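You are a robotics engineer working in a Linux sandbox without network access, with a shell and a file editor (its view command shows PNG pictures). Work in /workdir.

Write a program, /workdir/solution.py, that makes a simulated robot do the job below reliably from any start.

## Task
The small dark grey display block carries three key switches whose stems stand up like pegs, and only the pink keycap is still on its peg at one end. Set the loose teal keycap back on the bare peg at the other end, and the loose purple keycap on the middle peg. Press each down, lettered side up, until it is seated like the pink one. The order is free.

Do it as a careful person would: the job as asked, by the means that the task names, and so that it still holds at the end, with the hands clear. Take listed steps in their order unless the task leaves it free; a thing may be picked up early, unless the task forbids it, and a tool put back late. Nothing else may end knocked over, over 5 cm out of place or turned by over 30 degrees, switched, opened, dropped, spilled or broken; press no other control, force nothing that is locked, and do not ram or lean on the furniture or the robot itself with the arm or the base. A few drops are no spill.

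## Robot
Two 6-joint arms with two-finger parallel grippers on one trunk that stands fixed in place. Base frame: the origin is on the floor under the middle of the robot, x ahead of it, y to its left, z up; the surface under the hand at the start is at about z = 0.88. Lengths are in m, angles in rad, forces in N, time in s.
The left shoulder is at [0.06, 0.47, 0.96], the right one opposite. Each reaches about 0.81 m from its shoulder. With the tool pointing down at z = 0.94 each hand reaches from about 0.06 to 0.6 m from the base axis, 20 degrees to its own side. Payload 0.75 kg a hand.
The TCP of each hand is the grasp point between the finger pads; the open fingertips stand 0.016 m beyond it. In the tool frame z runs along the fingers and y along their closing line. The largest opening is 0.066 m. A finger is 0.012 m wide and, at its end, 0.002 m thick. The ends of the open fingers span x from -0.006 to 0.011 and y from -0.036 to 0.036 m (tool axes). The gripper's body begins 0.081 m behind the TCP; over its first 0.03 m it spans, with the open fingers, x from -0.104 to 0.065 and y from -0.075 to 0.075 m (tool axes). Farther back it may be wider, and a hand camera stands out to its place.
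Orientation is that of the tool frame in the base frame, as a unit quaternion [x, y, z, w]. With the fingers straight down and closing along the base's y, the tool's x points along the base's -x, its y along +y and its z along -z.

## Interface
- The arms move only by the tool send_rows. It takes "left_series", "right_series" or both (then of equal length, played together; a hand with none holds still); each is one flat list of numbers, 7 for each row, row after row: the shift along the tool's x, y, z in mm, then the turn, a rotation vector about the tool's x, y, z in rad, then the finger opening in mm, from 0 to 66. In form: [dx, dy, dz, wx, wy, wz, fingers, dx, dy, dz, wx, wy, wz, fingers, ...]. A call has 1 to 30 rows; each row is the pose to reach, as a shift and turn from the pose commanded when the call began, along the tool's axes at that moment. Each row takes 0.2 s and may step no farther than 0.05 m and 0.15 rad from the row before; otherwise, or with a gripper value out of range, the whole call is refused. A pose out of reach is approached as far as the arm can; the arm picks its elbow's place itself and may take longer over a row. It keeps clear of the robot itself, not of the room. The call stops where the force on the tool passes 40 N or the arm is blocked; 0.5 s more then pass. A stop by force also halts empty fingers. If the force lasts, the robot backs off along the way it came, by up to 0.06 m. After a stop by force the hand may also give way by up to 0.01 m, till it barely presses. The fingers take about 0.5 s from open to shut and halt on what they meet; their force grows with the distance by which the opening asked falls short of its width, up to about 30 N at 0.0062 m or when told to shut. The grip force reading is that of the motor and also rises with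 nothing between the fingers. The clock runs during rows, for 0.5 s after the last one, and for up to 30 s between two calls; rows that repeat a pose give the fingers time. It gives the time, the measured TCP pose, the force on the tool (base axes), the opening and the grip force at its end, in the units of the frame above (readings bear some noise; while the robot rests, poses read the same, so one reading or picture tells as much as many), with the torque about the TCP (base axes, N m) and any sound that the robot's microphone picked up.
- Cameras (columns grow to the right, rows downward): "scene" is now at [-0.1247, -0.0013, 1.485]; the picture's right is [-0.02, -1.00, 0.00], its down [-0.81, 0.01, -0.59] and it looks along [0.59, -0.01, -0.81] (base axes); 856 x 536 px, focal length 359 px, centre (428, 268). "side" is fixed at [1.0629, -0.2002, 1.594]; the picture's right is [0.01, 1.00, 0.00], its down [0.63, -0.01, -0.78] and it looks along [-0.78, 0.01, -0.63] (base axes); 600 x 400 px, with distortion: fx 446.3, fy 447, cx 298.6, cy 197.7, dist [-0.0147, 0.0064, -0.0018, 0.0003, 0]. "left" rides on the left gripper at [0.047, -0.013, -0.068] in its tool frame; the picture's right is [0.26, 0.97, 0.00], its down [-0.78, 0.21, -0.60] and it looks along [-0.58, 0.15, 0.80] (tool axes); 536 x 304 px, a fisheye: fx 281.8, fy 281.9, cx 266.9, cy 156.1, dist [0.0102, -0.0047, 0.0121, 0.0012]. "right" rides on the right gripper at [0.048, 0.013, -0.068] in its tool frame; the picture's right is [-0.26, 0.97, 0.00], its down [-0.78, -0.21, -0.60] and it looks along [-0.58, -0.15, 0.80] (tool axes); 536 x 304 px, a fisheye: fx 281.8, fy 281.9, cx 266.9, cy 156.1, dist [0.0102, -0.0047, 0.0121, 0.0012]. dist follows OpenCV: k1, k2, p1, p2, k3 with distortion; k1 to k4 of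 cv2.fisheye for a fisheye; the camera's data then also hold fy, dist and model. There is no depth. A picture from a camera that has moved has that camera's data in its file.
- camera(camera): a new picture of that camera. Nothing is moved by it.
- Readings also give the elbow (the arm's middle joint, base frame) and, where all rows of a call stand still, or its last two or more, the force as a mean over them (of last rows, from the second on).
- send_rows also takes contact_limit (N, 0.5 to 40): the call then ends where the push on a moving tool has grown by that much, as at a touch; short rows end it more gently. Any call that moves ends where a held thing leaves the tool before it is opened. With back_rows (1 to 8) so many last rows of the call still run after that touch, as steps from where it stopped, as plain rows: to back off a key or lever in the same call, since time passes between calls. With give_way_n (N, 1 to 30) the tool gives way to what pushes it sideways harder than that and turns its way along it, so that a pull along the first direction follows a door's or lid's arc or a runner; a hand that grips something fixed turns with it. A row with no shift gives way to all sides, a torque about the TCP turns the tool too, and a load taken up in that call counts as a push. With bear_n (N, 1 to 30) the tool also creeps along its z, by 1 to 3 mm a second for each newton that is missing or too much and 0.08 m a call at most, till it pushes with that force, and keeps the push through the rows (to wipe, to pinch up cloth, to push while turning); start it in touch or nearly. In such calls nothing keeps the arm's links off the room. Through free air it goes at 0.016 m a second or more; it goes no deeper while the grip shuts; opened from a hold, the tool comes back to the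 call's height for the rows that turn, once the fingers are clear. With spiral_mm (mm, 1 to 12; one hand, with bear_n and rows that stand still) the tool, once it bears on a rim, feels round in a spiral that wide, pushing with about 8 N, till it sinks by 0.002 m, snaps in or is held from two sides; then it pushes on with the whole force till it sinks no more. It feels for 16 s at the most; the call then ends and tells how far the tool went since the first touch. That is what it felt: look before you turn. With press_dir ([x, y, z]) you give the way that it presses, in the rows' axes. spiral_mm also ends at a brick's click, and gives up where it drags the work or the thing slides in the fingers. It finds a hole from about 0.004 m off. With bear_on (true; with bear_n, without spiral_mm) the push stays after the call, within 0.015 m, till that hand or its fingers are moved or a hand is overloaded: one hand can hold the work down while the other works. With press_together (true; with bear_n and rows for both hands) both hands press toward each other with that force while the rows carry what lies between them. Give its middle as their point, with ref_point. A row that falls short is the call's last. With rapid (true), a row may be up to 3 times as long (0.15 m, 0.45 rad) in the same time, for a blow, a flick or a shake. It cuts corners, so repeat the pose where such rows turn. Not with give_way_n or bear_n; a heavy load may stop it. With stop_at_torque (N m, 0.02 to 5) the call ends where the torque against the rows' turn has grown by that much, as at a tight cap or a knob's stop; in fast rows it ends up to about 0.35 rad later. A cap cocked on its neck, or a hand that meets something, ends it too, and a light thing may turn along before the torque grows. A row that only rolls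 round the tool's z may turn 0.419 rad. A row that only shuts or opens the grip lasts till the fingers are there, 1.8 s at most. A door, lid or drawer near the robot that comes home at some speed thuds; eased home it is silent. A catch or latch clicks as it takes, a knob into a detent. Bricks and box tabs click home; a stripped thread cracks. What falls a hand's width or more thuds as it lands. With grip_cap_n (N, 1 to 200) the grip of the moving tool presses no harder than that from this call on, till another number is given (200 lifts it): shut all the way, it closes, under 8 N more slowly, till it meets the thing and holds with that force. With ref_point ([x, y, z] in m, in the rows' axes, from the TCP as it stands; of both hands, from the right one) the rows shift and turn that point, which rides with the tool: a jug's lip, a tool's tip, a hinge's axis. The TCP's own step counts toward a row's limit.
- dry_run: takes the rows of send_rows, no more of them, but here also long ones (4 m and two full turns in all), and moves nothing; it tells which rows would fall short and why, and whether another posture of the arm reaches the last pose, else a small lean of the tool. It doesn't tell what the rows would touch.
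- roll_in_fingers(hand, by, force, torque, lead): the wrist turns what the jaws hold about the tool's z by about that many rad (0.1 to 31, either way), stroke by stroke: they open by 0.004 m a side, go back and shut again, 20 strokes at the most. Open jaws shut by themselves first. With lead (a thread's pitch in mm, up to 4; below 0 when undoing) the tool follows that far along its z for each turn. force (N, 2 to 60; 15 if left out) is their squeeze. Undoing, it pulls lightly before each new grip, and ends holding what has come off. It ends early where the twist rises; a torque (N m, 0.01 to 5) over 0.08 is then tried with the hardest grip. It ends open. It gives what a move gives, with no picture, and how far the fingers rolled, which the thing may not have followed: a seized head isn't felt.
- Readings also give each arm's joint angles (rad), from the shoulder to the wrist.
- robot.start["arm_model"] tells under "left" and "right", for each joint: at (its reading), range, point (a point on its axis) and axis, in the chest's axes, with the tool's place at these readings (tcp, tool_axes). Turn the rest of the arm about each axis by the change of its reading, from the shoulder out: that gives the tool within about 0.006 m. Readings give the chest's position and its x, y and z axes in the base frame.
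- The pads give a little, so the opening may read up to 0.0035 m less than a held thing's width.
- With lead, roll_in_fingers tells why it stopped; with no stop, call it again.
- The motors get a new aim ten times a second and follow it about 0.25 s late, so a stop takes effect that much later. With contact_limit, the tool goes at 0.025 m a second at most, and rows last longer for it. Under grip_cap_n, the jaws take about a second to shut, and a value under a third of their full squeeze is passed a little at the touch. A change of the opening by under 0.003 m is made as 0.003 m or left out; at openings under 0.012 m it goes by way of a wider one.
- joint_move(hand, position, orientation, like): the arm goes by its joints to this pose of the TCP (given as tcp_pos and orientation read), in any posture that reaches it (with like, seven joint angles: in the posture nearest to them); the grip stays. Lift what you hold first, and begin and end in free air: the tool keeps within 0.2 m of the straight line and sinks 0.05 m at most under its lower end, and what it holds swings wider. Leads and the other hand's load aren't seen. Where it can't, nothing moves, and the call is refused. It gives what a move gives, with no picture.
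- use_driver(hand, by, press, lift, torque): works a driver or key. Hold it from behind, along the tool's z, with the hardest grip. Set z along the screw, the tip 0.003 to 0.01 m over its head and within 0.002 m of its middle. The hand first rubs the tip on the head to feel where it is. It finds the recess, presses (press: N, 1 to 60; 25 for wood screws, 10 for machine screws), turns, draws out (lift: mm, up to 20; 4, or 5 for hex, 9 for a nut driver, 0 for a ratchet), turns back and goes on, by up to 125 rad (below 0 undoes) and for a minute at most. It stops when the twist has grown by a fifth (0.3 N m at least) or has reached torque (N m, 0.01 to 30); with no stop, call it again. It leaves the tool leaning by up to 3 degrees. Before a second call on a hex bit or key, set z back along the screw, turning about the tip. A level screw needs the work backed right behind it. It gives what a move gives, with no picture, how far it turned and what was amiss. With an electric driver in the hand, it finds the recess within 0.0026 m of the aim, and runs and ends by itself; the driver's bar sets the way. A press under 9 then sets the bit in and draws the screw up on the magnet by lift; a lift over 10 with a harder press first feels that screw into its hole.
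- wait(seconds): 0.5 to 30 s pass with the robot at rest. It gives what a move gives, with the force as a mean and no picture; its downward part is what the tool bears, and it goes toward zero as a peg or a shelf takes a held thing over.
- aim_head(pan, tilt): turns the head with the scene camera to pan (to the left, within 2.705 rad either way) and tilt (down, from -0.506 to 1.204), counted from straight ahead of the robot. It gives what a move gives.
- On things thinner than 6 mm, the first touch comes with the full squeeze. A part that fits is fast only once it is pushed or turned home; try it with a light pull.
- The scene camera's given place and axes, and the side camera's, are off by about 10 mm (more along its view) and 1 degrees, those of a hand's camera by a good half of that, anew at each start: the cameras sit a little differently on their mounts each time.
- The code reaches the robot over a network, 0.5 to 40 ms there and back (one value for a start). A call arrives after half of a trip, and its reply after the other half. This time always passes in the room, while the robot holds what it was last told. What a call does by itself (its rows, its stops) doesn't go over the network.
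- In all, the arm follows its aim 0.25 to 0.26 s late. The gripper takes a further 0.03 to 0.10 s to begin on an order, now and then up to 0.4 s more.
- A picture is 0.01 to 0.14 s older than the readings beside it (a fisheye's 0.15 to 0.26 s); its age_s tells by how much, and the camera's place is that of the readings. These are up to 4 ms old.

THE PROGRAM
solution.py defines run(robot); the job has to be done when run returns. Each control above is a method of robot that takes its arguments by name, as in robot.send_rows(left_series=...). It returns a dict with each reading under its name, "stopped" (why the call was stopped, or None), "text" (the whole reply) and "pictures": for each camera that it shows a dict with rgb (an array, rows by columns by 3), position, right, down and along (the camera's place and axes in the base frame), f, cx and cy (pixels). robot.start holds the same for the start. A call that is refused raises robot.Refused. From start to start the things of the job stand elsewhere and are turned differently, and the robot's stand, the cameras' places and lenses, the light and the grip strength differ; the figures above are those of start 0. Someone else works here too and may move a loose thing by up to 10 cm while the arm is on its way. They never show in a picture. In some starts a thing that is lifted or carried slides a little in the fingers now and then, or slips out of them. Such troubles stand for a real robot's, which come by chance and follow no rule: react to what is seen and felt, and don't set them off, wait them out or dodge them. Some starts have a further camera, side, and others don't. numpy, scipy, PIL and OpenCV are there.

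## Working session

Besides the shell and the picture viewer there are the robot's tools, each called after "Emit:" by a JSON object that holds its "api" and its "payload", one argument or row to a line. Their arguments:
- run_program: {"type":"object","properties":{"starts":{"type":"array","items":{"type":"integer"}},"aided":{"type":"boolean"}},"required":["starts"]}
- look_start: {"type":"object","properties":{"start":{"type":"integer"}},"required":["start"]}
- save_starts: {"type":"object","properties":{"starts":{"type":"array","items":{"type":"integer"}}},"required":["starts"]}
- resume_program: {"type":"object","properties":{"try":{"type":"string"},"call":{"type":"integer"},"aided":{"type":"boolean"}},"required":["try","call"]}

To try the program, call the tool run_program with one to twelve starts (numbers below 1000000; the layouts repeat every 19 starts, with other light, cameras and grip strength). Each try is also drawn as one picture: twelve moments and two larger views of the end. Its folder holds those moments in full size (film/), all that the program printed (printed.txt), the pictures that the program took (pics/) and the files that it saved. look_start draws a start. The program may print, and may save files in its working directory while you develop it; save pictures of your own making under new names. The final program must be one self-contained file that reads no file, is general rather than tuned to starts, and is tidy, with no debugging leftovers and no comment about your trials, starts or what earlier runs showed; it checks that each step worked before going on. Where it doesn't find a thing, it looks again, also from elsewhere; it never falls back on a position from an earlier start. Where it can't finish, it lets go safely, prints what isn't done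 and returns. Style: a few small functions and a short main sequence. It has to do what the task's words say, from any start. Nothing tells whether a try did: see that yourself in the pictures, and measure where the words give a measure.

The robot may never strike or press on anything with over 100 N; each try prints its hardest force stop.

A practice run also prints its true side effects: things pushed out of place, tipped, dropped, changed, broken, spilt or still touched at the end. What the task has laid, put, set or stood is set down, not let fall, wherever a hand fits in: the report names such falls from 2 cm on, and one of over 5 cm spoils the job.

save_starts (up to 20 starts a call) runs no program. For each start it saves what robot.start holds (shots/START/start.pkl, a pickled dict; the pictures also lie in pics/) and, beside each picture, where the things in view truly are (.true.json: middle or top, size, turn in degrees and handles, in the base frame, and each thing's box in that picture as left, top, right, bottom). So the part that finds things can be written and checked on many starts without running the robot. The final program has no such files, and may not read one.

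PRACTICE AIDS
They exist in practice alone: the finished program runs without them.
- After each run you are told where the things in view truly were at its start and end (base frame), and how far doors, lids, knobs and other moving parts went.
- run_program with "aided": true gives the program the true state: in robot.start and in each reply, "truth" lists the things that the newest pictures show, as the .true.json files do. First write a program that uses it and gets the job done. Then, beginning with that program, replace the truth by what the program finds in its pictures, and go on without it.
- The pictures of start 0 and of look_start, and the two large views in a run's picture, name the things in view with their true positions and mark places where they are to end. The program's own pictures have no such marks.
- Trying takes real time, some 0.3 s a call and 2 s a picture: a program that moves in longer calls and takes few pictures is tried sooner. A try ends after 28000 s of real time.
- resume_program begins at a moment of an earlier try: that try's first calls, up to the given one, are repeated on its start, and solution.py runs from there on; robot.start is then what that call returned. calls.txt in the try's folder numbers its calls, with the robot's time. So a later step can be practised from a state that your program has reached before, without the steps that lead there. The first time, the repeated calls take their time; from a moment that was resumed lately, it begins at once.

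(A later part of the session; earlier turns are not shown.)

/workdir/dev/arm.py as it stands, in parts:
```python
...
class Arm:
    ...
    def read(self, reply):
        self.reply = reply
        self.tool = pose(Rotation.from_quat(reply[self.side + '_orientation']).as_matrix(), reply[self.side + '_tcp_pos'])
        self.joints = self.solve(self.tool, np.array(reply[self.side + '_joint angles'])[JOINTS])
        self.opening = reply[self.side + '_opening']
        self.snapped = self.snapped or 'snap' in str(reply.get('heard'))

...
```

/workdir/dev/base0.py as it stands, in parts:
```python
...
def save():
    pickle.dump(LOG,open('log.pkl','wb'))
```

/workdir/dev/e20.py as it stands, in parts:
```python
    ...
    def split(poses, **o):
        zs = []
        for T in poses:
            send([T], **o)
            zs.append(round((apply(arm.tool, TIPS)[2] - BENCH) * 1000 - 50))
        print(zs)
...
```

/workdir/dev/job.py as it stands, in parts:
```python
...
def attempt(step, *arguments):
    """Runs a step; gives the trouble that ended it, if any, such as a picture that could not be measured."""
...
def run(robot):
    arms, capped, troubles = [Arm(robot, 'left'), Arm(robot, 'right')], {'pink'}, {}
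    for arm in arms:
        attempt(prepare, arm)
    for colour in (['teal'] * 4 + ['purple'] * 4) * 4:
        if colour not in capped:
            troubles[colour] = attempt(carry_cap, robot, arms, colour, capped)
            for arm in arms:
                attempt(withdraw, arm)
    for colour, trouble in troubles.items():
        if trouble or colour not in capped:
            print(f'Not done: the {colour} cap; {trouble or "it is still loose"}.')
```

Emit:
{"api": "run_program", "payload": {
  "starts": [200,201,202,203,204,205,206,207,208,209,210,211]
}}

```text
start 200: the program ran to its end; ended at 231 s after 152 calls; force stops 0; side effects: none; picture: runs/037_start200/film.png
truly, at the start (base frame, m): keycap display block middle [0.256, 0.084, 0.893], turned -79.0 degrees; keycap middle [0.262, 0.053, 0.911], turned -79.0 degrees; keycap middle [0.38, -0.02, 0.884], turned -90.0 degrees; keycap middle [0.4, 0.2, 0.884], turned -90.0 degrees; red test key middle [0.55, -0.336, 0.915], slid to -0.0 (shut 0.0, open 0.004); yellow test key middle [0.55, -0.36, 0.915], slid to -0.0 (shut 0.0, open 0.004); green test key middle [0.55, -0.384, 0.915], slid to -0.0 (shut 0.0, open 0.004)
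truly, at the end (base frame, m): keycap display block middle [0.257, 0.083, 0.893], turned -79.0 degrees; yellow test key middle [0.55, -0.36, 0.915], slid to -0.0 (shut 0.0, open 0.004); red test key middle [0.55, -0.336, 0.915], slid to -0.0 (shut 0.0, open 0.004); green test key middle [0.55, -0.384, 0.915], slid to -0.0 (shut 0.0, open 0.004); blue test key middle [0.55, -0.408, 0.915], slid to -0.0 (shut 0.0, open 0.004); key tester middle [0.58, -0.38, 0.894], turned -90.0 degrees; keycap middle [0.25, 0.115, 0.911], turned -78.0 degrees; key tester switch middle [0.598, -0.424, 0.908], turned to 9.0 degrees (shut 9.0, open -9.0); red-stem key switch middle [0.547, -0.515, 0.892], turned -66.0 degrees; keycap middle [0.257, 0.083, 0.911], turned -79.0 degrees; brown-stem key switch middle [0.547, -0.548, 0.892], turned -96.0 degrees; red-stem key switch middle [0.585, -0.512, 0.892], turned -91.0 degrees; switch tray middle [0.565, -0.55, 0.889], turned -88.0 degrees; keycap middle [0.263, 0.052, 0.911], turned -79.0 degrees; brown-stem key switch middle [0.584, -0.55, 0.892], turned -66.0 degrees; five-light frame plate middle [0.664, 0.44, 0.882], turned -91.0 degrees
truly, parts that move: red test key slides from 0 (shut) to 4 (open) mm: -0 at the start, -0 to -0 on the way, -0 at the end; yellow test key slides from 0 (shut) to 4 (open) mm: -0 at the start, -0 to -0 on the way, -0 at the end; green test key slides from 0 (shut) to 4 (open) mm: -0 at the start, -0 to -0 on the way, -0 at the end; blue test key slides from 0 (shut) to 4 (open) mm: -0 at the start, -0 to -0 on the way, -0 at the end; key tester switch turns from 9 (shut) to -9 (open) degrees: 9 at the start, 9 to 9 on the way, 9 at the end

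start 201: the program ran to its end; ended at 338 s after 218 calls; force stops 0; side effects: none; picture: runs/037_start201/film.png
truly, at the start (base frame, m): keycap display block middle [0.299, 0.012, 0.893], turned -21.0 degrees; keycap middle [0.329, 0.001, 0.911], turned -21.0 degrees; keycap middle [0.38, -0.02, 0.884], turned -90.0 degrees; keycap middle [0.4, 0.2, 0.884], turned -90.0 degrees; red test key middle [0.55, -0.336, 0.915], slid to -0.0 (shut 0.0, open 0.004); yellow test key middle [0.55, -0.36, 0.915], slid to -0.0 (shut 0.0, open 0.004); green test key middle [0.55, -0.384, 0.915], slid to -0.0 (shut 0.0, open 0.004); divider strip middle [0.65, 0.243, 0.881], turned -91.0 degrees; blue test key middle [0.55, -0.408, 0.915], slid to -0.0 (shut 0.0, open 0.004); number-pad switch plate middle [0.7, 0.094, 0.881], turned -89.0 degrees; key tester middle [0.58, -0.38, 0.894], turned -90.0 degrees
truly, at the end (base frame, m): keycap display block middle [0.299, 0.012, 0.893], turned -21.0 degrees; yellow test key middle [0.55, -0.36, 0.915], slid to -0.0 (shut 0.0, open 0.004); green test key middle [0.55, -0.384, 0.915], slid to -0.0 (shut 0.0, open 0.004); red test key middle [0.55, -0.336, 0.915], slid to -0.0 (shut 0.0, open 0.004); blue test key middle [0.55, -0.408, 0.915], slid to -0.0 (shut 0.0, open 0.004); key tester middle [0.58, -0.38, 0.894], turned -90.0 degrees; key tester switch middle [0.598, -0.424, 0.908], turned to 9.0 degrees (shut 9.0, open -9.0); red-stem key switch middle [0.547, -0.515, 0.892], turned -66.0 degrees; brown-stem key switch middle [0.547, -0.547, 0.892], turned -96.0 degrees; red-stem key switch middle [0.585, -0.512, 0.892], turned -91.0 degrees; switch tray middle [0.565, -0.55, 0.889],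 turned -88.0 degrees; blue-stem key switch middle [0.546, -0.59, 0.892], turned -71.0 degrees; brown-stem key switch middle [0.584, -0.55, 0.892], turned -66.0 degrees; five-light frame plate middle [0.664, 0.441, 0.882], turned -91.0 degrees; keycap middle [0.269, 0.023, 0.911], turned -22.0 degrees; keycap middle [0.299, 0.012, 0.911], turned -22.0 degrees
truly, parts that move: red test key slides from 0 (shut) to 4 (open) mm: -0 at the start, -0 to -0 on the way, -0 at the end; yellow test key slides from 0 (shut) to 4 (open) mm: -0 at the start, -0 to -0 on the way, -0 at the end; green test key slides from 0 (shut) to 4 (open) mm: -0 at the start, -0 to -0 on the way, -0 at the end; blue test key slides from 0 (shut) to 4 (open) mm: -0 at the start, -0 to -0 on the way, -0 at the end; key tester switch turns from 9 (shut) to -9 (open) degrees: 9 at the start, 9 to 9 on the way, 9 at the end

start 202: the program ran to its end; ended at 167 s after 112 calls; force stops 0; side effects: none; picture: runs/037_start202/film.png
truly, at the start (base frame, m): keycap display block middle [0.291, 0.029, 0.893], turned -154.0 degrees; keycap middle [0.262, 0.015, 0.911], turned -154.0 degrees; keycap middle [0.4, 0.15, 0.884], turned -90.0 degrees; keycap middle [0.38, -0.07, 0.884], turned -90.0 degrees; divider strip middle [0.65, 0.193, 0.881], turned -91.0 degrees; five-light frame plate middle [0.664, 0.391, 0.882], turned -91.0 degrees; number-pad switch plate middle [0.7, 0.044, 0.881], turned -89.0 degrees
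truly, at the end (base frame, m): keycap display block middle [0.291, 0.029, 0.893], turned -154.0 degrees; red test key middle [0.55, -0.386, 0.915], slid to -0.0 (shut 0.0, open 0.004); yellow test key middle [0.55, -0.41, 0.915], slid to -0.0 (shut 0.0, open 0.004); green test key middle [0.55, -0.434, 0.915], slid to -0.0 (shut 0.0, open 0.004); blue test key middle [0.55, -0.458, 0.915], slid to -0.0 (shut 0.0, open 0.004); key tester middle [0.58, -0.43, 0.894], turned -90.0 degrees; key tester switch middle [0.598, -0.474, 0.908], turned to 9.0 degrees (shut 9.0, open -9.0); red-stem key switch middle [0.547, -0.565, 0.892], turned -66.0 degrees; keycap middle [0.32, 0.043, 0.911], turned -155.0 degrees; five-light frame plate middle [0.664, 0.391, 0.882], turned -91.0 degrees; brown-stem key switch middle [0.547, -0.597, 0.892], turned -96.0 degrees; keycap middle [0.291, 0.029, 0.911], turned -156.0 degrees; red-stem key switch middle [0.585, -0.562, 0.892], turned -91.0 degrees; switch tray middle [0.565, -0.6, 0.889], turned -88.0 degrees; keycap middle [0.262, 0.015, 0.911], turned -154.0 degrees; brown-stem key switch middle [0.584, -0.6, 0.892], turned -66.0 degrees
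truly, parts that move: blue test key slides from 0 (shut) to 4 (open) mm: -0 at the start, -0 to -0 on the way, -0 at the end; key tester switch turns from 9 (shut) to -9 (open) degrees: 9 at the start, 9 to 9 on the way, 9 at the end; red test key slides from 0 (shut) to 4 (open) mm: -0 at the start, -0 to -0 on the way, -0 at the end; yellow test key slides from 0 (shut) to 4 (open) mm: -0 at the start, -0 to -0 on the way, -0 at the end; green test key slides from 0 (shut) to 4 (open) mm: -0 at the start, -0 to -0 on the way, -0 at the end

start 203: the program ran to its end; ended at 261 s after 164 calls; force stops 0; side effects: none; picture: runs/037_start203/film.png
truly, at the start (base frame, m): keycap display block middle [0.462, 0.068, 0.893], turned -58.0 degrees; keycap middle [0.38, -0.07, 0.884], turned -90.0 degrees; keycap middle [0.4, 0.15, 0.884], turned -90.0 degrees; keycap middle [0.479, 0.041, 0.911], turned -58.0 degrees
truly, at the end (base frame, m): keycap display block middle [0.462, 0.069, 0.893], turned -59.0 degrees; red test key middle [0.55, -0.386, 0.915], slid to -0.0 (shut 0.0, open 0.004); yellow test key middle [0.55, -0.41, 0.915], slid to -0.0 (shut 0.0, open 0.004); green test key middle [0.55, -0.434, 0.915], slid to -0.0 (shut 0.0, open 0.004); blue test key middle [0.55, -0.458, 0.915], slid to -0.0 (shut 0.0, open 0.004); key tester middle [0.58, -0.43, 0.894], turned -90.0 degrees; key tester switch middle [0.598, -0.474, 0.908], turned to 9.0 degrees (shut 9.0, open -9.0); keycap middle [0.445, 0.096, 0.911], turned -59.0 degrees; red-stem key switch middle [0.547, -0.565, 0.892], turned -66.0 degrees; aluminium offcut middle [0.502, 0.615, 0.881], turned -26.0 degrees; keycap middle [0.462, 0.069, 0.911],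 turned -59.0 degrees; five-light frame plate middle [0.664, 0.39, 0.882], turned -91.0 degrees; red-stem key switch middle [0.584, -0.562, 0.892], turned -91.0 degrees; switch tray middle [0.565, -0.6, 0.889], turned -88.0 degrees; keycap middle [0.479, 0.041, 0.911], turned -59.0 degrees; divider strip middle [0.65, 0.193, 0.881], turned -91.0 degrees
truly, parts that move: red test key slides from 0 (shut) to 4 (open) mm: -0 at the start, -0 to -0 on the way, -0 at the end; yellow test key slides from 0 (shut) to 4 (open) mm: -0 at the start, -0 to -0 on the way, -0 at the end; green test key slides from 0 (shut) to 4 (open) mm: -0 at the start, -0 to -0 on the way, -0 at the end; blue test key slides from 0 (shut) to 4 (open) mm: -0 at the start, -0 to -0 on the way, -0 at the end; key tester switch turns from 9 (shut) to -9 (open) degrees: 9 at the start, 9 to 9 on the way, 9 at the end

start 204: the program ran to its end; ended at 157 s after 104 calls; force stops 0; side effects: none; picture: runs/037_start204/film.png
truly, at the start (base frame, m): keycap display block middle [0.364, 0.021, 0.893], turned -38.0 degrees; keycap middle [0.389, 0.001, 0.911], turned -38.0 degrees; keycap middle [0.4, 0.1, 0.884], turned -90.0 degrees; keycap middle [0.38, -0.12, 0.884], turned -90.0 degrees; red test key middle [0.55, -0.436, 0.915], slid to -0.0 (shut 0.0, open 0.004); yellow test key middle [0.55, -0.46, 0.915], slid to -0.0 (shut 0.0, open 0.004); green test key middle [0.55, -0.484, 0.915], slid to -0.0 (shut 0.0, open 0.004); divider strip middle [0.65, 0.143, 0.881], turned -91.0 degrees; short base plate middle [0.707, -0.185, 0.881], turned -91.0 degrees
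truly, at the end (base frame, m): keycap display block middle [0.364, 0.021, 0.893], turned -38.0 degrees; red test key middle [0.55, -0.436, 0.915], slid to -0.0 (shut 0.0, open 0.004); yellow test key middle [0.55, -0.46, 0.915], slid to -0.0 (shut 0.0, open 0.004); green test key middle [0.55, -0.484, 0.915], slid to -0.0 (shut 0.0, open 0.004); blue test key middle [0.55, -0.508, 0.915], slid to -0.0 (shut 0.0, open 0.004); aluminium offcut middle [0.502, 0.565, 0.881], turned -26.0 degrees; key tester middle [0.58, -0.48, 0.894], turned -90.0 degrees; key tester switch middle [0.598, -0.524, 0.908], turned to 9.0 degrees (shut 9.0, open -9.0); keycap middle [0.339, 0.04, 0.911], turned -38.0 degrees; five-light frame plate middle [0.664, 0.341, 0.882], turned -91.0 degrees; keycap middle [0.364, 0.021, 0.911], turned -39.0 degrees; red-stem key switch middle [0.547, -0.615, 0.892], turned -66.0 degrees; keycap middle [0.389, 0.001, 0.911], turned -38.0 degrees; brown-stem key switch middle [0.547, -0.647, 0.892], turned -96.0 degrees; switch tray middle [0.565, -0.65, 0.889], turned -88.0 degrees; finished parts tray middle [0.57, 0.65, 0.89], turned -87.0 degrees
truly, parts that move: red test key slides from 0 (shut) to 4 (open) mm: -0 at the start, -0 to -0 on the way, -0 at the end; yellow test key slides from 0 (shut) to 4 (open) mm: -0 at the start, -0 to -0 on the way, -0 at the end; green test key slides from 0 (shut) to 4 (open) mm: -0 at the start, -0 to -0 on the way, -0 at the end; blue test key slides from 0 (shut) to 4 (open) mm: -0 at the start, -0 to -0 on the way, -0 at the end; key tester switch turns from 9 (shut) to -9 (open) degrees: 9 at the start, 9 to 9 on the way, 9 at the end

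start 205: the program ran to its end; ended at 312 s after 191 calls; force stops 0; side effects: none; picture: runs/037_start205/film.png
truly, at the start (base frame, m): keycap display block middle [0.438, 0.04, 0.893], turned 176.0 degrees; aluminium offcut middle [0.498, 0.762, 0.881], turned -12.0 degrees; aluminium offcut middle [0.519, 0.738, 0.881], turned -64.0 degrees; aluminium offcut middle [0.502, 0.565, 0.881], turned -26.0 degrees; vice jaw middle [0.24, 0.9, 0.95], slid to 0.0 (shut 0.0, open 0.08); keycap middle [0.38, -0.12, 0.884], turned -90.0 degrees; aluminium offcut middle [0.557, 0.753, 0.881], turned -36.0 degrees; finished parts tray middle [0.57, 0.65, 0.89], turned -87.0 degrees; steel case foot middle [0.565, 0.805, 0.887], turned -84.0 degrees; aluminium offcut middle [0.595, 0.742, 0.881], turned -20.0 degrees; vice screw bar middle [0.165, 0.9, 0.926], turned to 0.0 degrees (shut 0.0, open 200.0); dowel pin middle [0.55, 0.88, 0.899], slid to 0.0 (shut 0.0, open 0.008); black dowel block middle [0.55, 0.88, 0.887], turned -90.0 degrees; keycap middle [0.406, 0.042, 0.911], turned 176.0 degrees; steel case foot middle [0.64, 0.81, 0.887], turned -90.0 degrees; black dowel block middle [0.555, 0.95, 0.887], turned -90.0 degrees
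truly, at the end (base frame, m): keycap display block middle [0.439, 0.041, 0.893], turned 177.0 degrees; red test key middle [0.55, -0.436, 0.915], slid to -0.0 (shut 0.0, open 0.004); yellow test key middle [0.55, -0.46, 0.915], slid to -0.0 (shut 0.0, open 0.004); green test key middle [0.55, -0.484, 0.915], slid to -0.0 (shut 0.0, open 0.004); blue test key middle [0.55, -0.508, 0.915], slid to -0.0 (shut 0.0, open 0.004); aluminium offcut middle [0.502, 0.565, 0.881], turned -26.0 degrees; key tester middle [0.58, -0.48, 0.894], turned -90.0 degrees; key tester switch middle [0.598, -0.524, 0.908], turned to 9.0 degrees (shut 9.0, open -9.0); five-light frame plate middle [0.664, 0.34, 0.882], turned -91.0 degrees; keycap middle [0.407, 0.042, 0.911], turned 177.0 degrees; keycap middle [0.439, 0.041, 0.911], turned 177.0 degrees; keycap middle [0.471, 0.039, 0.911], turned 176.0 degrees; finished parts tray middle [0.57, 0.65, 0.89], turned -87.0 degrees; switch tray middle [0.565, -0.65, 0.889], turned -88.0 degrees; divider strip middle [0.65, 0.143, 0.881], turned -91.0 degrees; blue-stem key switch middle [0.546, -0.69, 0.892], turned -71.0 degrees
truly, parts that move: vice jaw slides from 0 (shut) to 80 (open) mm: 0 at the start, 0 to 0 on the way, 0 at the end; vice screw bar turns from 0 (shut) to 200 (open) degrees: 0 at the start, 0 to 0 on the way, 0 at the end; dowel pin slides from 0 (shut) to 8 (open) mm: 0 at the start, 0 to 0 on the way, 0 at the end; red test key slides from 0 (shut) to 4 (open) mm: -0 at the start, -0 to -0 on the way, -0 at the end; yellow test key slides from 0 (shut) to 4 (open) mm: -0 at the start, -0 to -0 on the way, -0 at the end; green test key slides from 0 (shut) to 4 (open) mm: -0 at the start, -0 to -0 on the way,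 -0 at the end; blue test key slides from 0 (shut) to 4 (open) mm: -0 at the start, -0 to -0 on the way, -0 at the end; key tester switch turns from 9 (shut) to -9 (open) degrees: 9 at the start, 9 to 9 on the way, 9 at the end

start 206: the program ran to its end; ended at 165 s after 106 calls; force stops 0; side effects: none; picture: runs/037_start206/film.png
truly, at the start (base frame, m): keycap display block middle [0.273, 0.003, 0.893], turned 178.0 degrees; keycap middle [0.38, -0.07, 0.884], turned -90.0 degrees; keycap middle [0.241, 0.004, 0.911], turned 178.0 degrees; keycap middle [0.4, 0.15, 0.884], turned -90.0 degrees; red test key middle [0.55, -0.386, 0.915], slid to -0.0 (shut 0.0, open 0.004); yellow test key middle [0.55, -0.41, 0.915], slid to -0.0 (shut 0.0, open 0.004); green test key middle [0.55, -0.434, 0.915], slid to -0.0 (shut 0.0, open 0.004); blue test key middle [0.55, -0.458, 0.915], slid to -0.0 (shut 0.0, open 0.004); short base plate middle [0.707, -0.135, 0.881], turned -91.0 degrees; key tester middle [0.58, -0.43, 0.894], turned -90.0 degrees; divider strip middle [0.65, 0.193, 0.881], turned -91.0 degrees; number-pad switch plate middle [0.7, 0.044, 0.881], turned -89.0 degrees
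truly, at the end (base frame, m): keycap display block middle [0.273, 0.003, 0.893], turned 178.0 degrees; red test key middle [0.55, -0.386, 0.915], slid to -0.0 (shut 0.0, open 0.004); yellow test key middle [0.55, -0.41, 0.915], slid to -0.0 (shut 0.0, open 0.004); green test key middle [0.55, -0.434, 0.915], slid to -0.0 (shut 0.0, open 0.004); blue test key middle [0.55, -0.458, 0.915], slid to -0.0 (shut 0.0, open 0.004); key tester middle [0.58, -0.43, 0.894], turned -90.0 degrees; key tester switch middle [0.598, -0.474, 0.908], turned to 9.0 degrees (shut 9.0, open -9.0); red-stem key switch middle [0.547, -0.565, 0.892], turned -66.0 degrees; aluminium offcut middle [0.502, 0.615, 0.881], turned -26.0 degrees; five-light frame plate middle [0.664, 0.391, 0.882], turned -91.0 degrees; red-stem key switch middle [0.585, -0.562, 0.892], turned -91.0 degrees; switch tray middle [0.565, -0.6, 0.889], turned -88.0 degrees; keycap middle [0.305, 0.002, 0.911], turned 178.0 degrees; brown-stem key switch middle [0.584, -0.6, 0.892], turned -66.0 degrees; keycap middle [0.273, 0.003, 0.911], turned 178.0 degrees; blue-stem key switch middle [0.546, -0.64, 0.892], turned -71.0 degrees
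truly, parts that move: red test key slides from 0 (shut) to 4 (open) mm: -0 at the start, -0 to -0 on the way, -0 at the end; yellow test key slides from 0 (shut) to 4 (open) mm: -0 at the start, -0 to -0 on the way, -0 at the end; green test key slides from 0 (shut) to 4 (open) mm: -0 at the start, -0 to -0 on the way, -0 at the end; blue test key slides from 0 (shut) to 4 (open) mm: -0 at the start, -0 to -0 on the way, -0 at the end; key tester switch turns from 9 (shut) to -9 (open) degrees: 9 at the start, 9 to 9 on the way, 9 at the end

start 207: the program ran to its end; ended at 183 s after 120 calls; force stops 0; side effects: none; picture: runs/037_start207/film.png
truly, at the start (base frame, m): keycap display block middle [0.353, 0.072, 0.893], turned -88.0 degrees; keycap middle [0.354, 0.04, 0.911], turned -88.0 degrees; keycap middle [0.4, 0.2, 0.884], turned -90.0 degrees; keycap middle [0.38, -0.02, 0.884], turned -90.0 degrees; divider strip middle [0.65, 0.243, 0.881], turned -91.0 degrees; five-light frame plate middle [0.664, 0.441, 0.882], turned -91.0 degrees; number-pad switch plate middle [0.7, 0.094, 0.881], turned -89.0 degrees; red test key middle [0.55, -0.336, 0.915], slid to -0.0 (shut 0.0, open 0.004); yellow test key middle [0.55, -0.36, 0.915], slid to -0.0 (shut 0.0, open 0.004)
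truly, at the end (base frame, m): keycap display block middle [0.352, 0.073, 0.893], turned -88.0 degrees; yellow test key middle [0.55, -0.36, 0.915], slid to -0.0 (shut 0.0, open 0.004); red test key middle [0.55, -0.336, 0.915], slid to -0.0 (shut 0.0, open 0.004); green test key middle [0.55, -0.384, 0.915], slid to -0.0 (shut 0.0, open 0.004); blue test key middle [0.55, -0.408, 0.915], slid to -0.0 (shut 0.0, open 0.004); keycap middle [0.351, 0.105, 0.911], turned -88.0 degrees; key tester middle [0.58, -0.38, 0.894], turned -90.0 degrees; key tester switch middle [0.598, -0.424, 0.908], turned to 9.0 degrees (shut 9.0, open -9.0); red-stem key switch middle [0.547, -0.515, 0.892], turned -66.0 degrees; keycap middle [0.352, 0.073, 0.911], turned -89.0 degrees; brown-stem key switch middle [0.547, -0.547, 0.892], turned -96.0 degrees; red-stem key switch middle [0.585, -0.512, 0.892], turned -91.0 degrees; switch tray middle [0.565, -0.55, 0.889], turned -88.0 degrees; keycap middle [0.353, 0.041, 0.911], turned -88.0 degrees; brown-stem key switch middle [0.584, -0.55, 0.892], turned -66.0 degrees; five-light frame plate middle [0.664, 0.441, 0.882], turned -91.0 degrees
truly, parts that move: red test key slides from 0 (shut) to 4 (open) mm: -0 at the start, -0 to -0 on the way, -0 at the end; yellow test key slides from 0 (shut) to 4 (open) mm: -0 at the start, -0 to -0 on the way, -0 at the end; green test key slides from 0 (shut) to 4 (open) mm: -0 at the start, -0 to -0 on the way, -0 at the end; blue test key slides from 0 (shut) to 4 (open) mm: -0 at the start, -0 to -0 on the way, -0 at the end; key tester switch turns from 9 (shut) to -9 (open) degrees: 9 at the start, 9 to 9 on the way, 9 at the end

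start 208: the program ran to its end; ended at 162 s after 105 calls; force stops 0; side effects: none; picture: runs/037_start208/film.png
truly, at the start (base frame, m): keycap display block middle [0.346, 0.124, 0.893], turned -69.0 degrees; keycap middle [0.38, -0.02, 0.884], turned -90.0 degrees; keycap middle [0.357, 0.094, 0.911], turned -69.0 degrees; keycap middle [0.4, 0.2, 0.884], turned -90.0 degrees; red test key middle [0.55, -0.336, 0.915], slid to -0.0 (shut 0.0, open 0.004); yellow test key middle [0.55, -0.36, 0.915], slid to -0.0 (shut 0.0, open 0.004); green test key middle [0.55, -0.384, 0.915], slid to -0.0 (shut 0.0, open 0.004); divider strip middle [0.65, 0.243, 0.881], turned -91.0 degrees
truly, at the end (base frame, m): keycap display block middle [0.347, 0.124, 0.893], turned -69.0 degrees; keycap middle [0.335, 0.154, 0.911], turned -68.0 degrees; yellow test key middle [0.55, -0.36, 0.915], slid to -0.0 (shut 0.0, open 0.004); green test key middle [0.55, -0.384, 0.915], slid to -0.0 (shut 0.0, open 0.004); red test key middle [0.55, -0.336, 0.915], slid to -0.0 (shut 0.0, open 0.004); blue test key middle [0.55, -0.408, 0.915], slid to -0.0 (shut 0.0, open 0.004); keycap middle [0.347, 0.124, 0.911], turned -69.0 degrees; key tester middle [0.58, -0.38, 0.894], turned -90.0 degrees; keycap middle [0.358, 0.094, 0.911], turned -69.0 degrees; key tester switch middle [0.598, -0.424, 0.908], turned to 9.0 degrees (shut 9.0, open -9.0); red-stem key switch middle [0.547, -0.515, 0.892], turned -66.0 degrees; brown-stem key switch middle [0.547, -0.548, 0.892], turned -96.0 degrees; red-stem key switch middle [0.585, -0.512, 0.892], turned -91.0 degrees; switch tray middle [0.565, -0.55, 0.889], turned -88.0 degrees; brown-stem key switch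 middle [0.584, -0.55, 0.892], turned -66.0 degrees; five-light frame plate middle [0.664, 0.44, 0.882], turned -91.0 degrees
truly, parts that move: red test key slides from 0 (shut) to 4 (open) mm: -0 at the start, -0 to -0 on the way, -0 at the end; yellow test key slides from 0 (shut) to 4 (open) mm: -0 at the start, -0 to -0 on the way, -0 at the end; green test key slides from 0 (shut) to 4 (open) mm: -0 at the start, -0 to -0 on the way, -0 at the end; blue test key slides from 0 (shut) to 4 (open) mm: -0 at the start, -0 to -0 on the way, -0 at the end; key tester switch turns from 9 (shut) to -9 (open) degrees: 9 at the start, 9 to 9 on the way, 9 at the end

start 209: the program ran to its end; ended at 470 s after 289 calls; force stops 0; side effects: none; picture: runs/037_start209/film.png
truly, at the start (base frame, m): keycap display block middle [0.481, 0.041, 0.893], turned -86.0 degrees; keycap middle [0.45, 0.2, 0.884], turned -90.0 degrees; keycap middle [0.43, -0.02, 0.884], turned -90.0 degrees; keycap middle [0.483, 0.009, 0.911], turned -86.0 degrees
truly, at the end (base frame, m): keycap display block middle [0.483, 0.039, 0.893], turned -86.0 degrees; yellow test key middle [0.6, -0.36, 0.915], slid to -0.0 (shut 0.0, open 0.004); green test key middle [0.6, -0.384, 0.915], slid to -0.0 (shut 0.0, open 0.004); red test key middle [0.6, -0.336, 0.915], slid to -0.0 (shut 0.0, open 0.004); blue test key middle [0.6, -0.408, 0.915], slid to -0.0 (shut 0.0, open 0.004); key tester middle [0.63, -0.38, 0.894], turned -90.0 degrees; red-stem key switch middle [0.597, -0.515, 0.892], turned -66.0 degrees; key tester switch middle [0.648, -0.424, 0.908], turned to 9.0 degrees (shut 9.0, open -9.0); keycap middle [0.48, 0.071, 0.911], turned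 -85.0 degrees; brown-stem key switch middle [0.597, -0.547, 0.892], turned -96.0 degrees; red-stem key switch middle [0.635, -0.512, 0.892], turned -91.0 degrees; switch tray middle [0.615, -0.55, 0.889], turned -88.0 degrees; keycap middle [0.483, 0.039, 0.911], turned -86.0 degrees; brown-stem key switch middle [0.634, -0.55, 0.892], turned -66.0 degrees; blue-stem key switch middle [0.635, -0.587, 0.892], turned -69.0 degrees; keycap middle [0.485, 0.007, 0.911], turned -86.0 degrees
truly, parts that move: yellow test key slides from 0 (shut) to 4 (open) mm: -0 at the start, -0 to -0 on the way, -0 at the end; red test key slides from 0 (shut) to 4 (open) mm: -0 at the start, -0 to -0 on the way, -0 at the end; green test key slides from 0 (shut) to 4 (open) mm: -0 at the start, -0 to -0 on the way, -0 at the end; blue test key slides from 0 (shut) to 4 (open) mm: -0 at the start, -0 to -0 on the way, -0 at the end; key tester switch turns from 9 (shut) to -9 (open) degrees: 9 at the start, 9 to 9 on the way, 9 at the end

start 210: the program ran to its end; ended at 147 s after 98 calls; force stops 0; side effects: none; picture: runs/037_start210/film.png
truly, at the start (base frame, m): keycap display block middle [0.319, 0.061, 0.893], turned -79.0 degrees; keycap middle [0.38, -0.07, 0.884], turned -90.0 degrees; keycap middle [0.325, 0.03, 0.911], turned -79.0 degrees; keycap middle [0.4, 0.15, 0.884], turned -90.0 degrees; red test key middle [0.55, -0.386, 0.915], slid to -0.0 (shut 0.0, open 0.004); yellow test key middle [0.55, -0.41, 0.915], slid to -0.0 (shut 0.0, open 0.004); green test key middle [0.55, -0.434, 0.915], slid to -0.0 (shut 0.0, open 0.004); short base plate middle [0.707, -0.135, 0.881], turned -91.0 degrees; blue test key middle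 [0.55, -0.458, 0.915], slid to -0.0 (shut 0.0, open 0.004); key tester middle [0.58, -0.43, 0.894], turned -90.0 degrees; number-pad switch plate middle [0.7, 0.044, 0.881], turned -89.0 degrees; divider strip middle [0.65, 0.193, 0.881], turned -91.0 degrees
truly, at the end (base frame, m): keycap display block middle [0.319, 0.061, 0.893], turned -79.0 degrees; red test key middle [0.55, -0.386, 0.915], slid to -0.0 (shut 0.0, open 0.004); yellow test key middle [0.55, -0.41, 0.915], slid to -0.0 (shut 0.0, open 0.004); green test key middle [0.55, -0.434, 0.915], slid to -0.0 (shut 0.0, open 0.004); blue test key middle [0.55, -0.458, 0.915], slid to -0.0 (shut 0.0, open 0.004); keycap middle [0.313, 0.093, 0.911], turned -79.0 degrees; key tester middle [0.58, -0.43, 0.894], turned -90.0 degrees; keycap middle [0.319, 0.061, 0.911], turned -79.0 degrees; key tester switch middle [0.598, -0.474, 0.908], turned to 9.0 degrees (shut 9.0, open -9.0); red-stem key switch middle [0.547, -0.565, 0.892], turned -66.0 degrees; aluminium offcut middle [0.502, 0.615, 0.881], turned -26.0 degrees; keycap middle [0.325, 0.03, 0.911], turned -79.0 degrees; five-light frame plate middle [0.664, 0.391, 0.882], turned -91.0 degrees; brown-stem key switch middle [0.547, -0.597, 0.892], turned -96.0 degrees; red-stem key switch middle [0.585, -0.562, 0.892], turned -91.0 degrees; switch tray middle [0.565, -0.6, 0.889], turned -88.0 degrees
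truly, parts that move: red test key slides from 0 (shut) to 4 (open) mm: -0 at the start, -0 to -0 on the way, -0 at the end; yellow test key slides from 0 (shut) to 4 (open) mm: -0 at the start, -0 to -0 on the way, -0 at the end; green test key slides from 0 (shut) to 4 (open) mm: -0 at the start, -0 to -0 on the way, -0 at the end; blue test key slides from 0 (shut) to 4 (open) mm: -0 at the start, -0 to -0 on the way, -0 at the end; key tester switch turns from 9 (shut) to -9 (open) degrees: 9 at the start, 9 to 9 on the way, 9 at the end

start 211: the program ran to its end; ended at 217 s after 140 calls; force stops 0; side effects: none; picture: runs/037_start211/film.png
truly, at the start (base frame, m): keycap display block middle [0.308, 0.07, 0.893], turned -149.0 degrees; keycap middle [0.281, 0.054, 0.911], turned -149.0 degrees; keycap middle [0.4, 0.15, 0.884], turned -90.0 degrees; keycap middle [0.38, -0.07, 0.884], turned -90.0 degrees; divider strip middle [0.65, 0.193, 0.881], turned -91.0 degrees; red test key middle [0.55, -0.386, 0.915], slid to -0.0 (shut 0.0, open 0.004); number-pad switch plate middle [0.7, 0.044, 0.881], turned -89.0 degrees; five-light frame plate middle [0.664, 0.391, 0.882], turned -91.0 degrees; yellow test key middle [0.55, -0.41, 0.915], slid to -0.0 (shut 0.0, open 0.004)
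truly, at the end (base frame, m): keycap display block middle [0.308, 0.07, 0.893], turned -149.0 degrees; red test key middle [0.55, -0.386, 0.915], slid to -0.0 (shut 0.0, open 0.004); yellow test key middle [0.55, -0.41, 0.915], slid to -0.0 (shut 0.0, open 0.004); green test key middle [0.55, -0.434, 0.915], slid to -0.0 (shut 0.0, open 0.004); blue test key middle [0.55, -0.458, 0.915], slid to -0.0 (shut 0.0, open 0.004); key tester middle [0.58, -0.43, 0.894], turned -90.0 degrees; keycap middle [0.335, 0.087, 0.911], turned -149.0 degrees; key tester switch middle [0.598, -0.474, 0.908], turned to 9.0 degrees (shut 9.0, open -9.0); keycap middle [0.308, 0.07, 0.911], turned -148.0 degrees; red-stem key switch middle [0.547, -0.565, 0.892], turned -66.0 degrees; keycap middle [0.28, 0.054, 0.911], turned -149.0 degrees; aluminium offcut middle [0.502, 0.615, 0.881], turned -26.0 degrees; five-light frame plate middle [0.664, 0.391, 0.882], turned -91.0 degrees; red-stem key switch middle [0.585, -0.562, 0.892], turned -91.0 degrees; switch tray middle [0.565, -0.6, 0.889], turned -88.0 degrees; brown-stem key switch middle [0.584, -0.6, 0.892], turned -66.0 degrees
truly, parts that move: red test key slides from 0 (shut) to 4 (open) mm: -0 at the start, -0 to -0 on the way, -0 at the end; yellow test key slides from 0 (shut) to 4 (open) mm: -0 at the start, -0 to -0 on the way, -0 at the end; green test key slides from 0 (shut) to 4 (open) mm: -0 at the start, -0 to -0 on the way, -0 at the end; blue test key slides from 0 (shut) to 4 (open) mm: -0 at the start, -0 to -0 on the way, -0 at the end; key tester switch turns from 9 (shut) to -9 (open) degrees: 9 at the start, 9 to 9 on the way, 9 at the end
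```

```bash
cd /workdir/runs && wc -c 037_*/printed.txt | tail -13 | awk '{print $1}' | tr '\n' ' '; ls 037_start201/pics | tail -4; head -c 900 037_start201/calls.txt; echo; for d in 037_*; do echo $d $(grep -c "left the tool" $d/calls.txt) $(grep -c snap $d/calls.txt); done; python3 -c "
from PIL import Image
print(Image.open('037_start201/film.png').size, Image.open(sorted(__import__('glob').glob('037_start201/film/*'))[-1]).size)"
```

```text
0 0 0 0 0 0 0 0 0 0 0 0 0 235_right.json
235_right.png
244_right.json
244_right.png
1 3.9 s send_rows
2 5.0 s send_rows
3 6.1 s wait
4 6.1 s camera
5 11.6 s send_rows
6 12.7 s send_rows
7 13.8 s wait
8 13.8 s camera
9 15.2 s aim_head
10 15.5 s camera
11 18.9 s send_rows
12 19.9 s wait
13 19.9 s camera
14 21.9 s send_rows
15 25.0 s send_rows
16 26.1 s wait
17 26.1 s camera
18 28.4 s send_rows
19 30.2 s send_rows
20 31.2 s wait
21 31.2 s camera
22 32.7 s send_rows
23 33.7 s send_rows
24 34.4 s send_rows
25 35.1 s send_rows
26 35.9 s send_rows
27 36.9 s wait
28 36.9 s camera
29 39.6 s send_rows
30 40.8 s send_rows
31 42.1 s send_rows
32 46.7 s send_rows
33 47.4 s send_rows
34 48.7 s send_rows
35 49.9 s send_rows
36 54.6 s send_rows
37 56.0 s send_rows
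38 56.9 s send_rows
39 58.0 s send_rows
40 59.1 s aim_head
41 59.4 s camera
42 63.3 s send_rows
43 64.4 s wait
44 64.4 s camera
45 67.8 s send_rows
46 70.1 s send_rows
47 71.1 s wait
48 71.2 s camera
49 73.6 s send_rows
50 75
037_start200 0 0
037_start201 0 0
037_start202 0 0
037_start203 0 0
037_start204 0 0
037_start205 0 0
037_start206 0 0
037_start207 0 0
037_start208 0 0
037_start209 0 0
037_start210 0 0
037_start211 0 0
(1280, 1000) (640, 400)
```

```bash
cd /workdir/dev && cat > em.py <<'E'
# montage of the last hand picture of each try, cropped round the pink cap
import sys,glob,json,numpy as np,cv2
from PIL import Image
tiles=[]
for d in sorted(glob.glob('/workdir/runs/%s_*'%sys.argv[1])):
    f=sorted([p for p in glob.glob(d+'/pics/*.png') if 'left' in p or 'right' in p])[-1]
    im=np.array(Image.open(f).convert('RGB'))[20:250,118:418].copy()
    cv2.putText(im,d.split('start')[1],(4,18),0,0.6,(255,255,0),2); tiles.append(im)
while len(tiles)%4: tiles.append(tiles[0]*0)
Image.fromarray(np.vstack([np.hstack(tiles[k:k+4]) for k in range(0,len(tiles),4)])).save('/tmp/m.png')
E
python3 em.py 037
```

```text
(no output)
```

View /tmp/m.png

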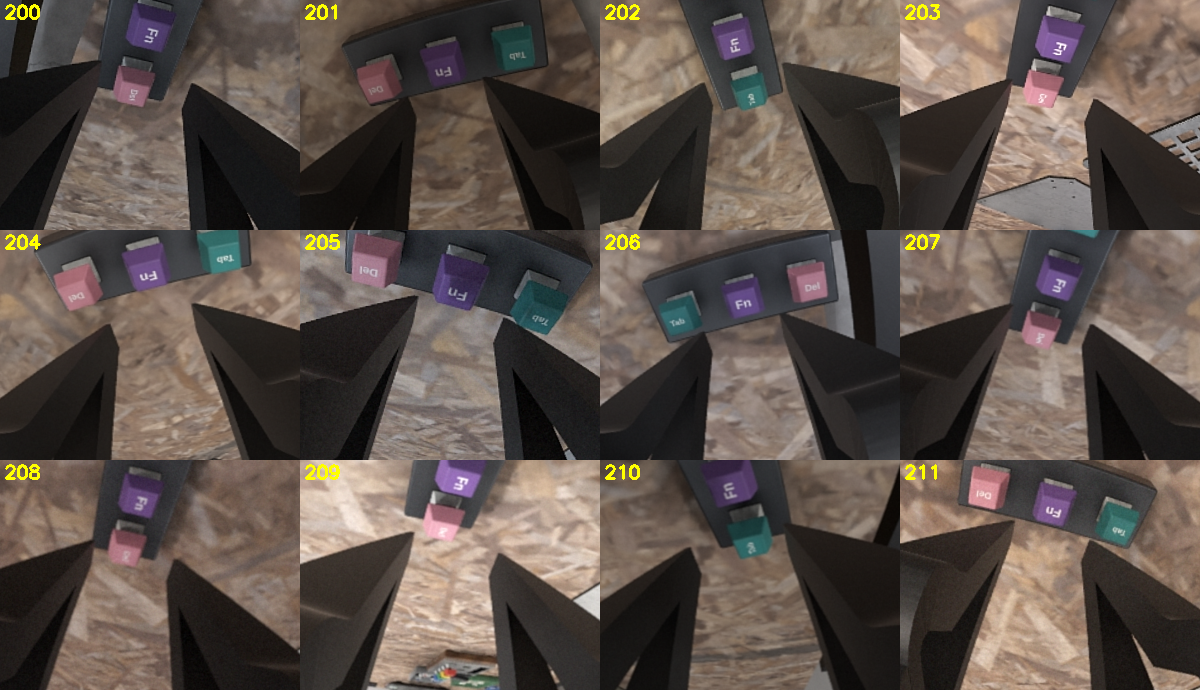

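```bash
cd /workdir/dev && for d in ../runs/037_*; do echo -n "$(grep -c aim_head $d/calls.txt) "; done; python3 - <<'E'
s=open('job.py').read()
a='''            troubles[colour] = attempt(carry_cap, robot, arms, colour, capped)
'''
b=a+'''            if troubles[colour]:
                print(f'Trouble with the {colour} cap: {troubles[colour]}.')
'''
assert s.count(a)==1
open('job.py','w').write(s.replace(a,b))
E
sh b.sh dev
```

```text
3 5 2 3 2 4 2 2 2 5 2 3 1260 solution.py
```

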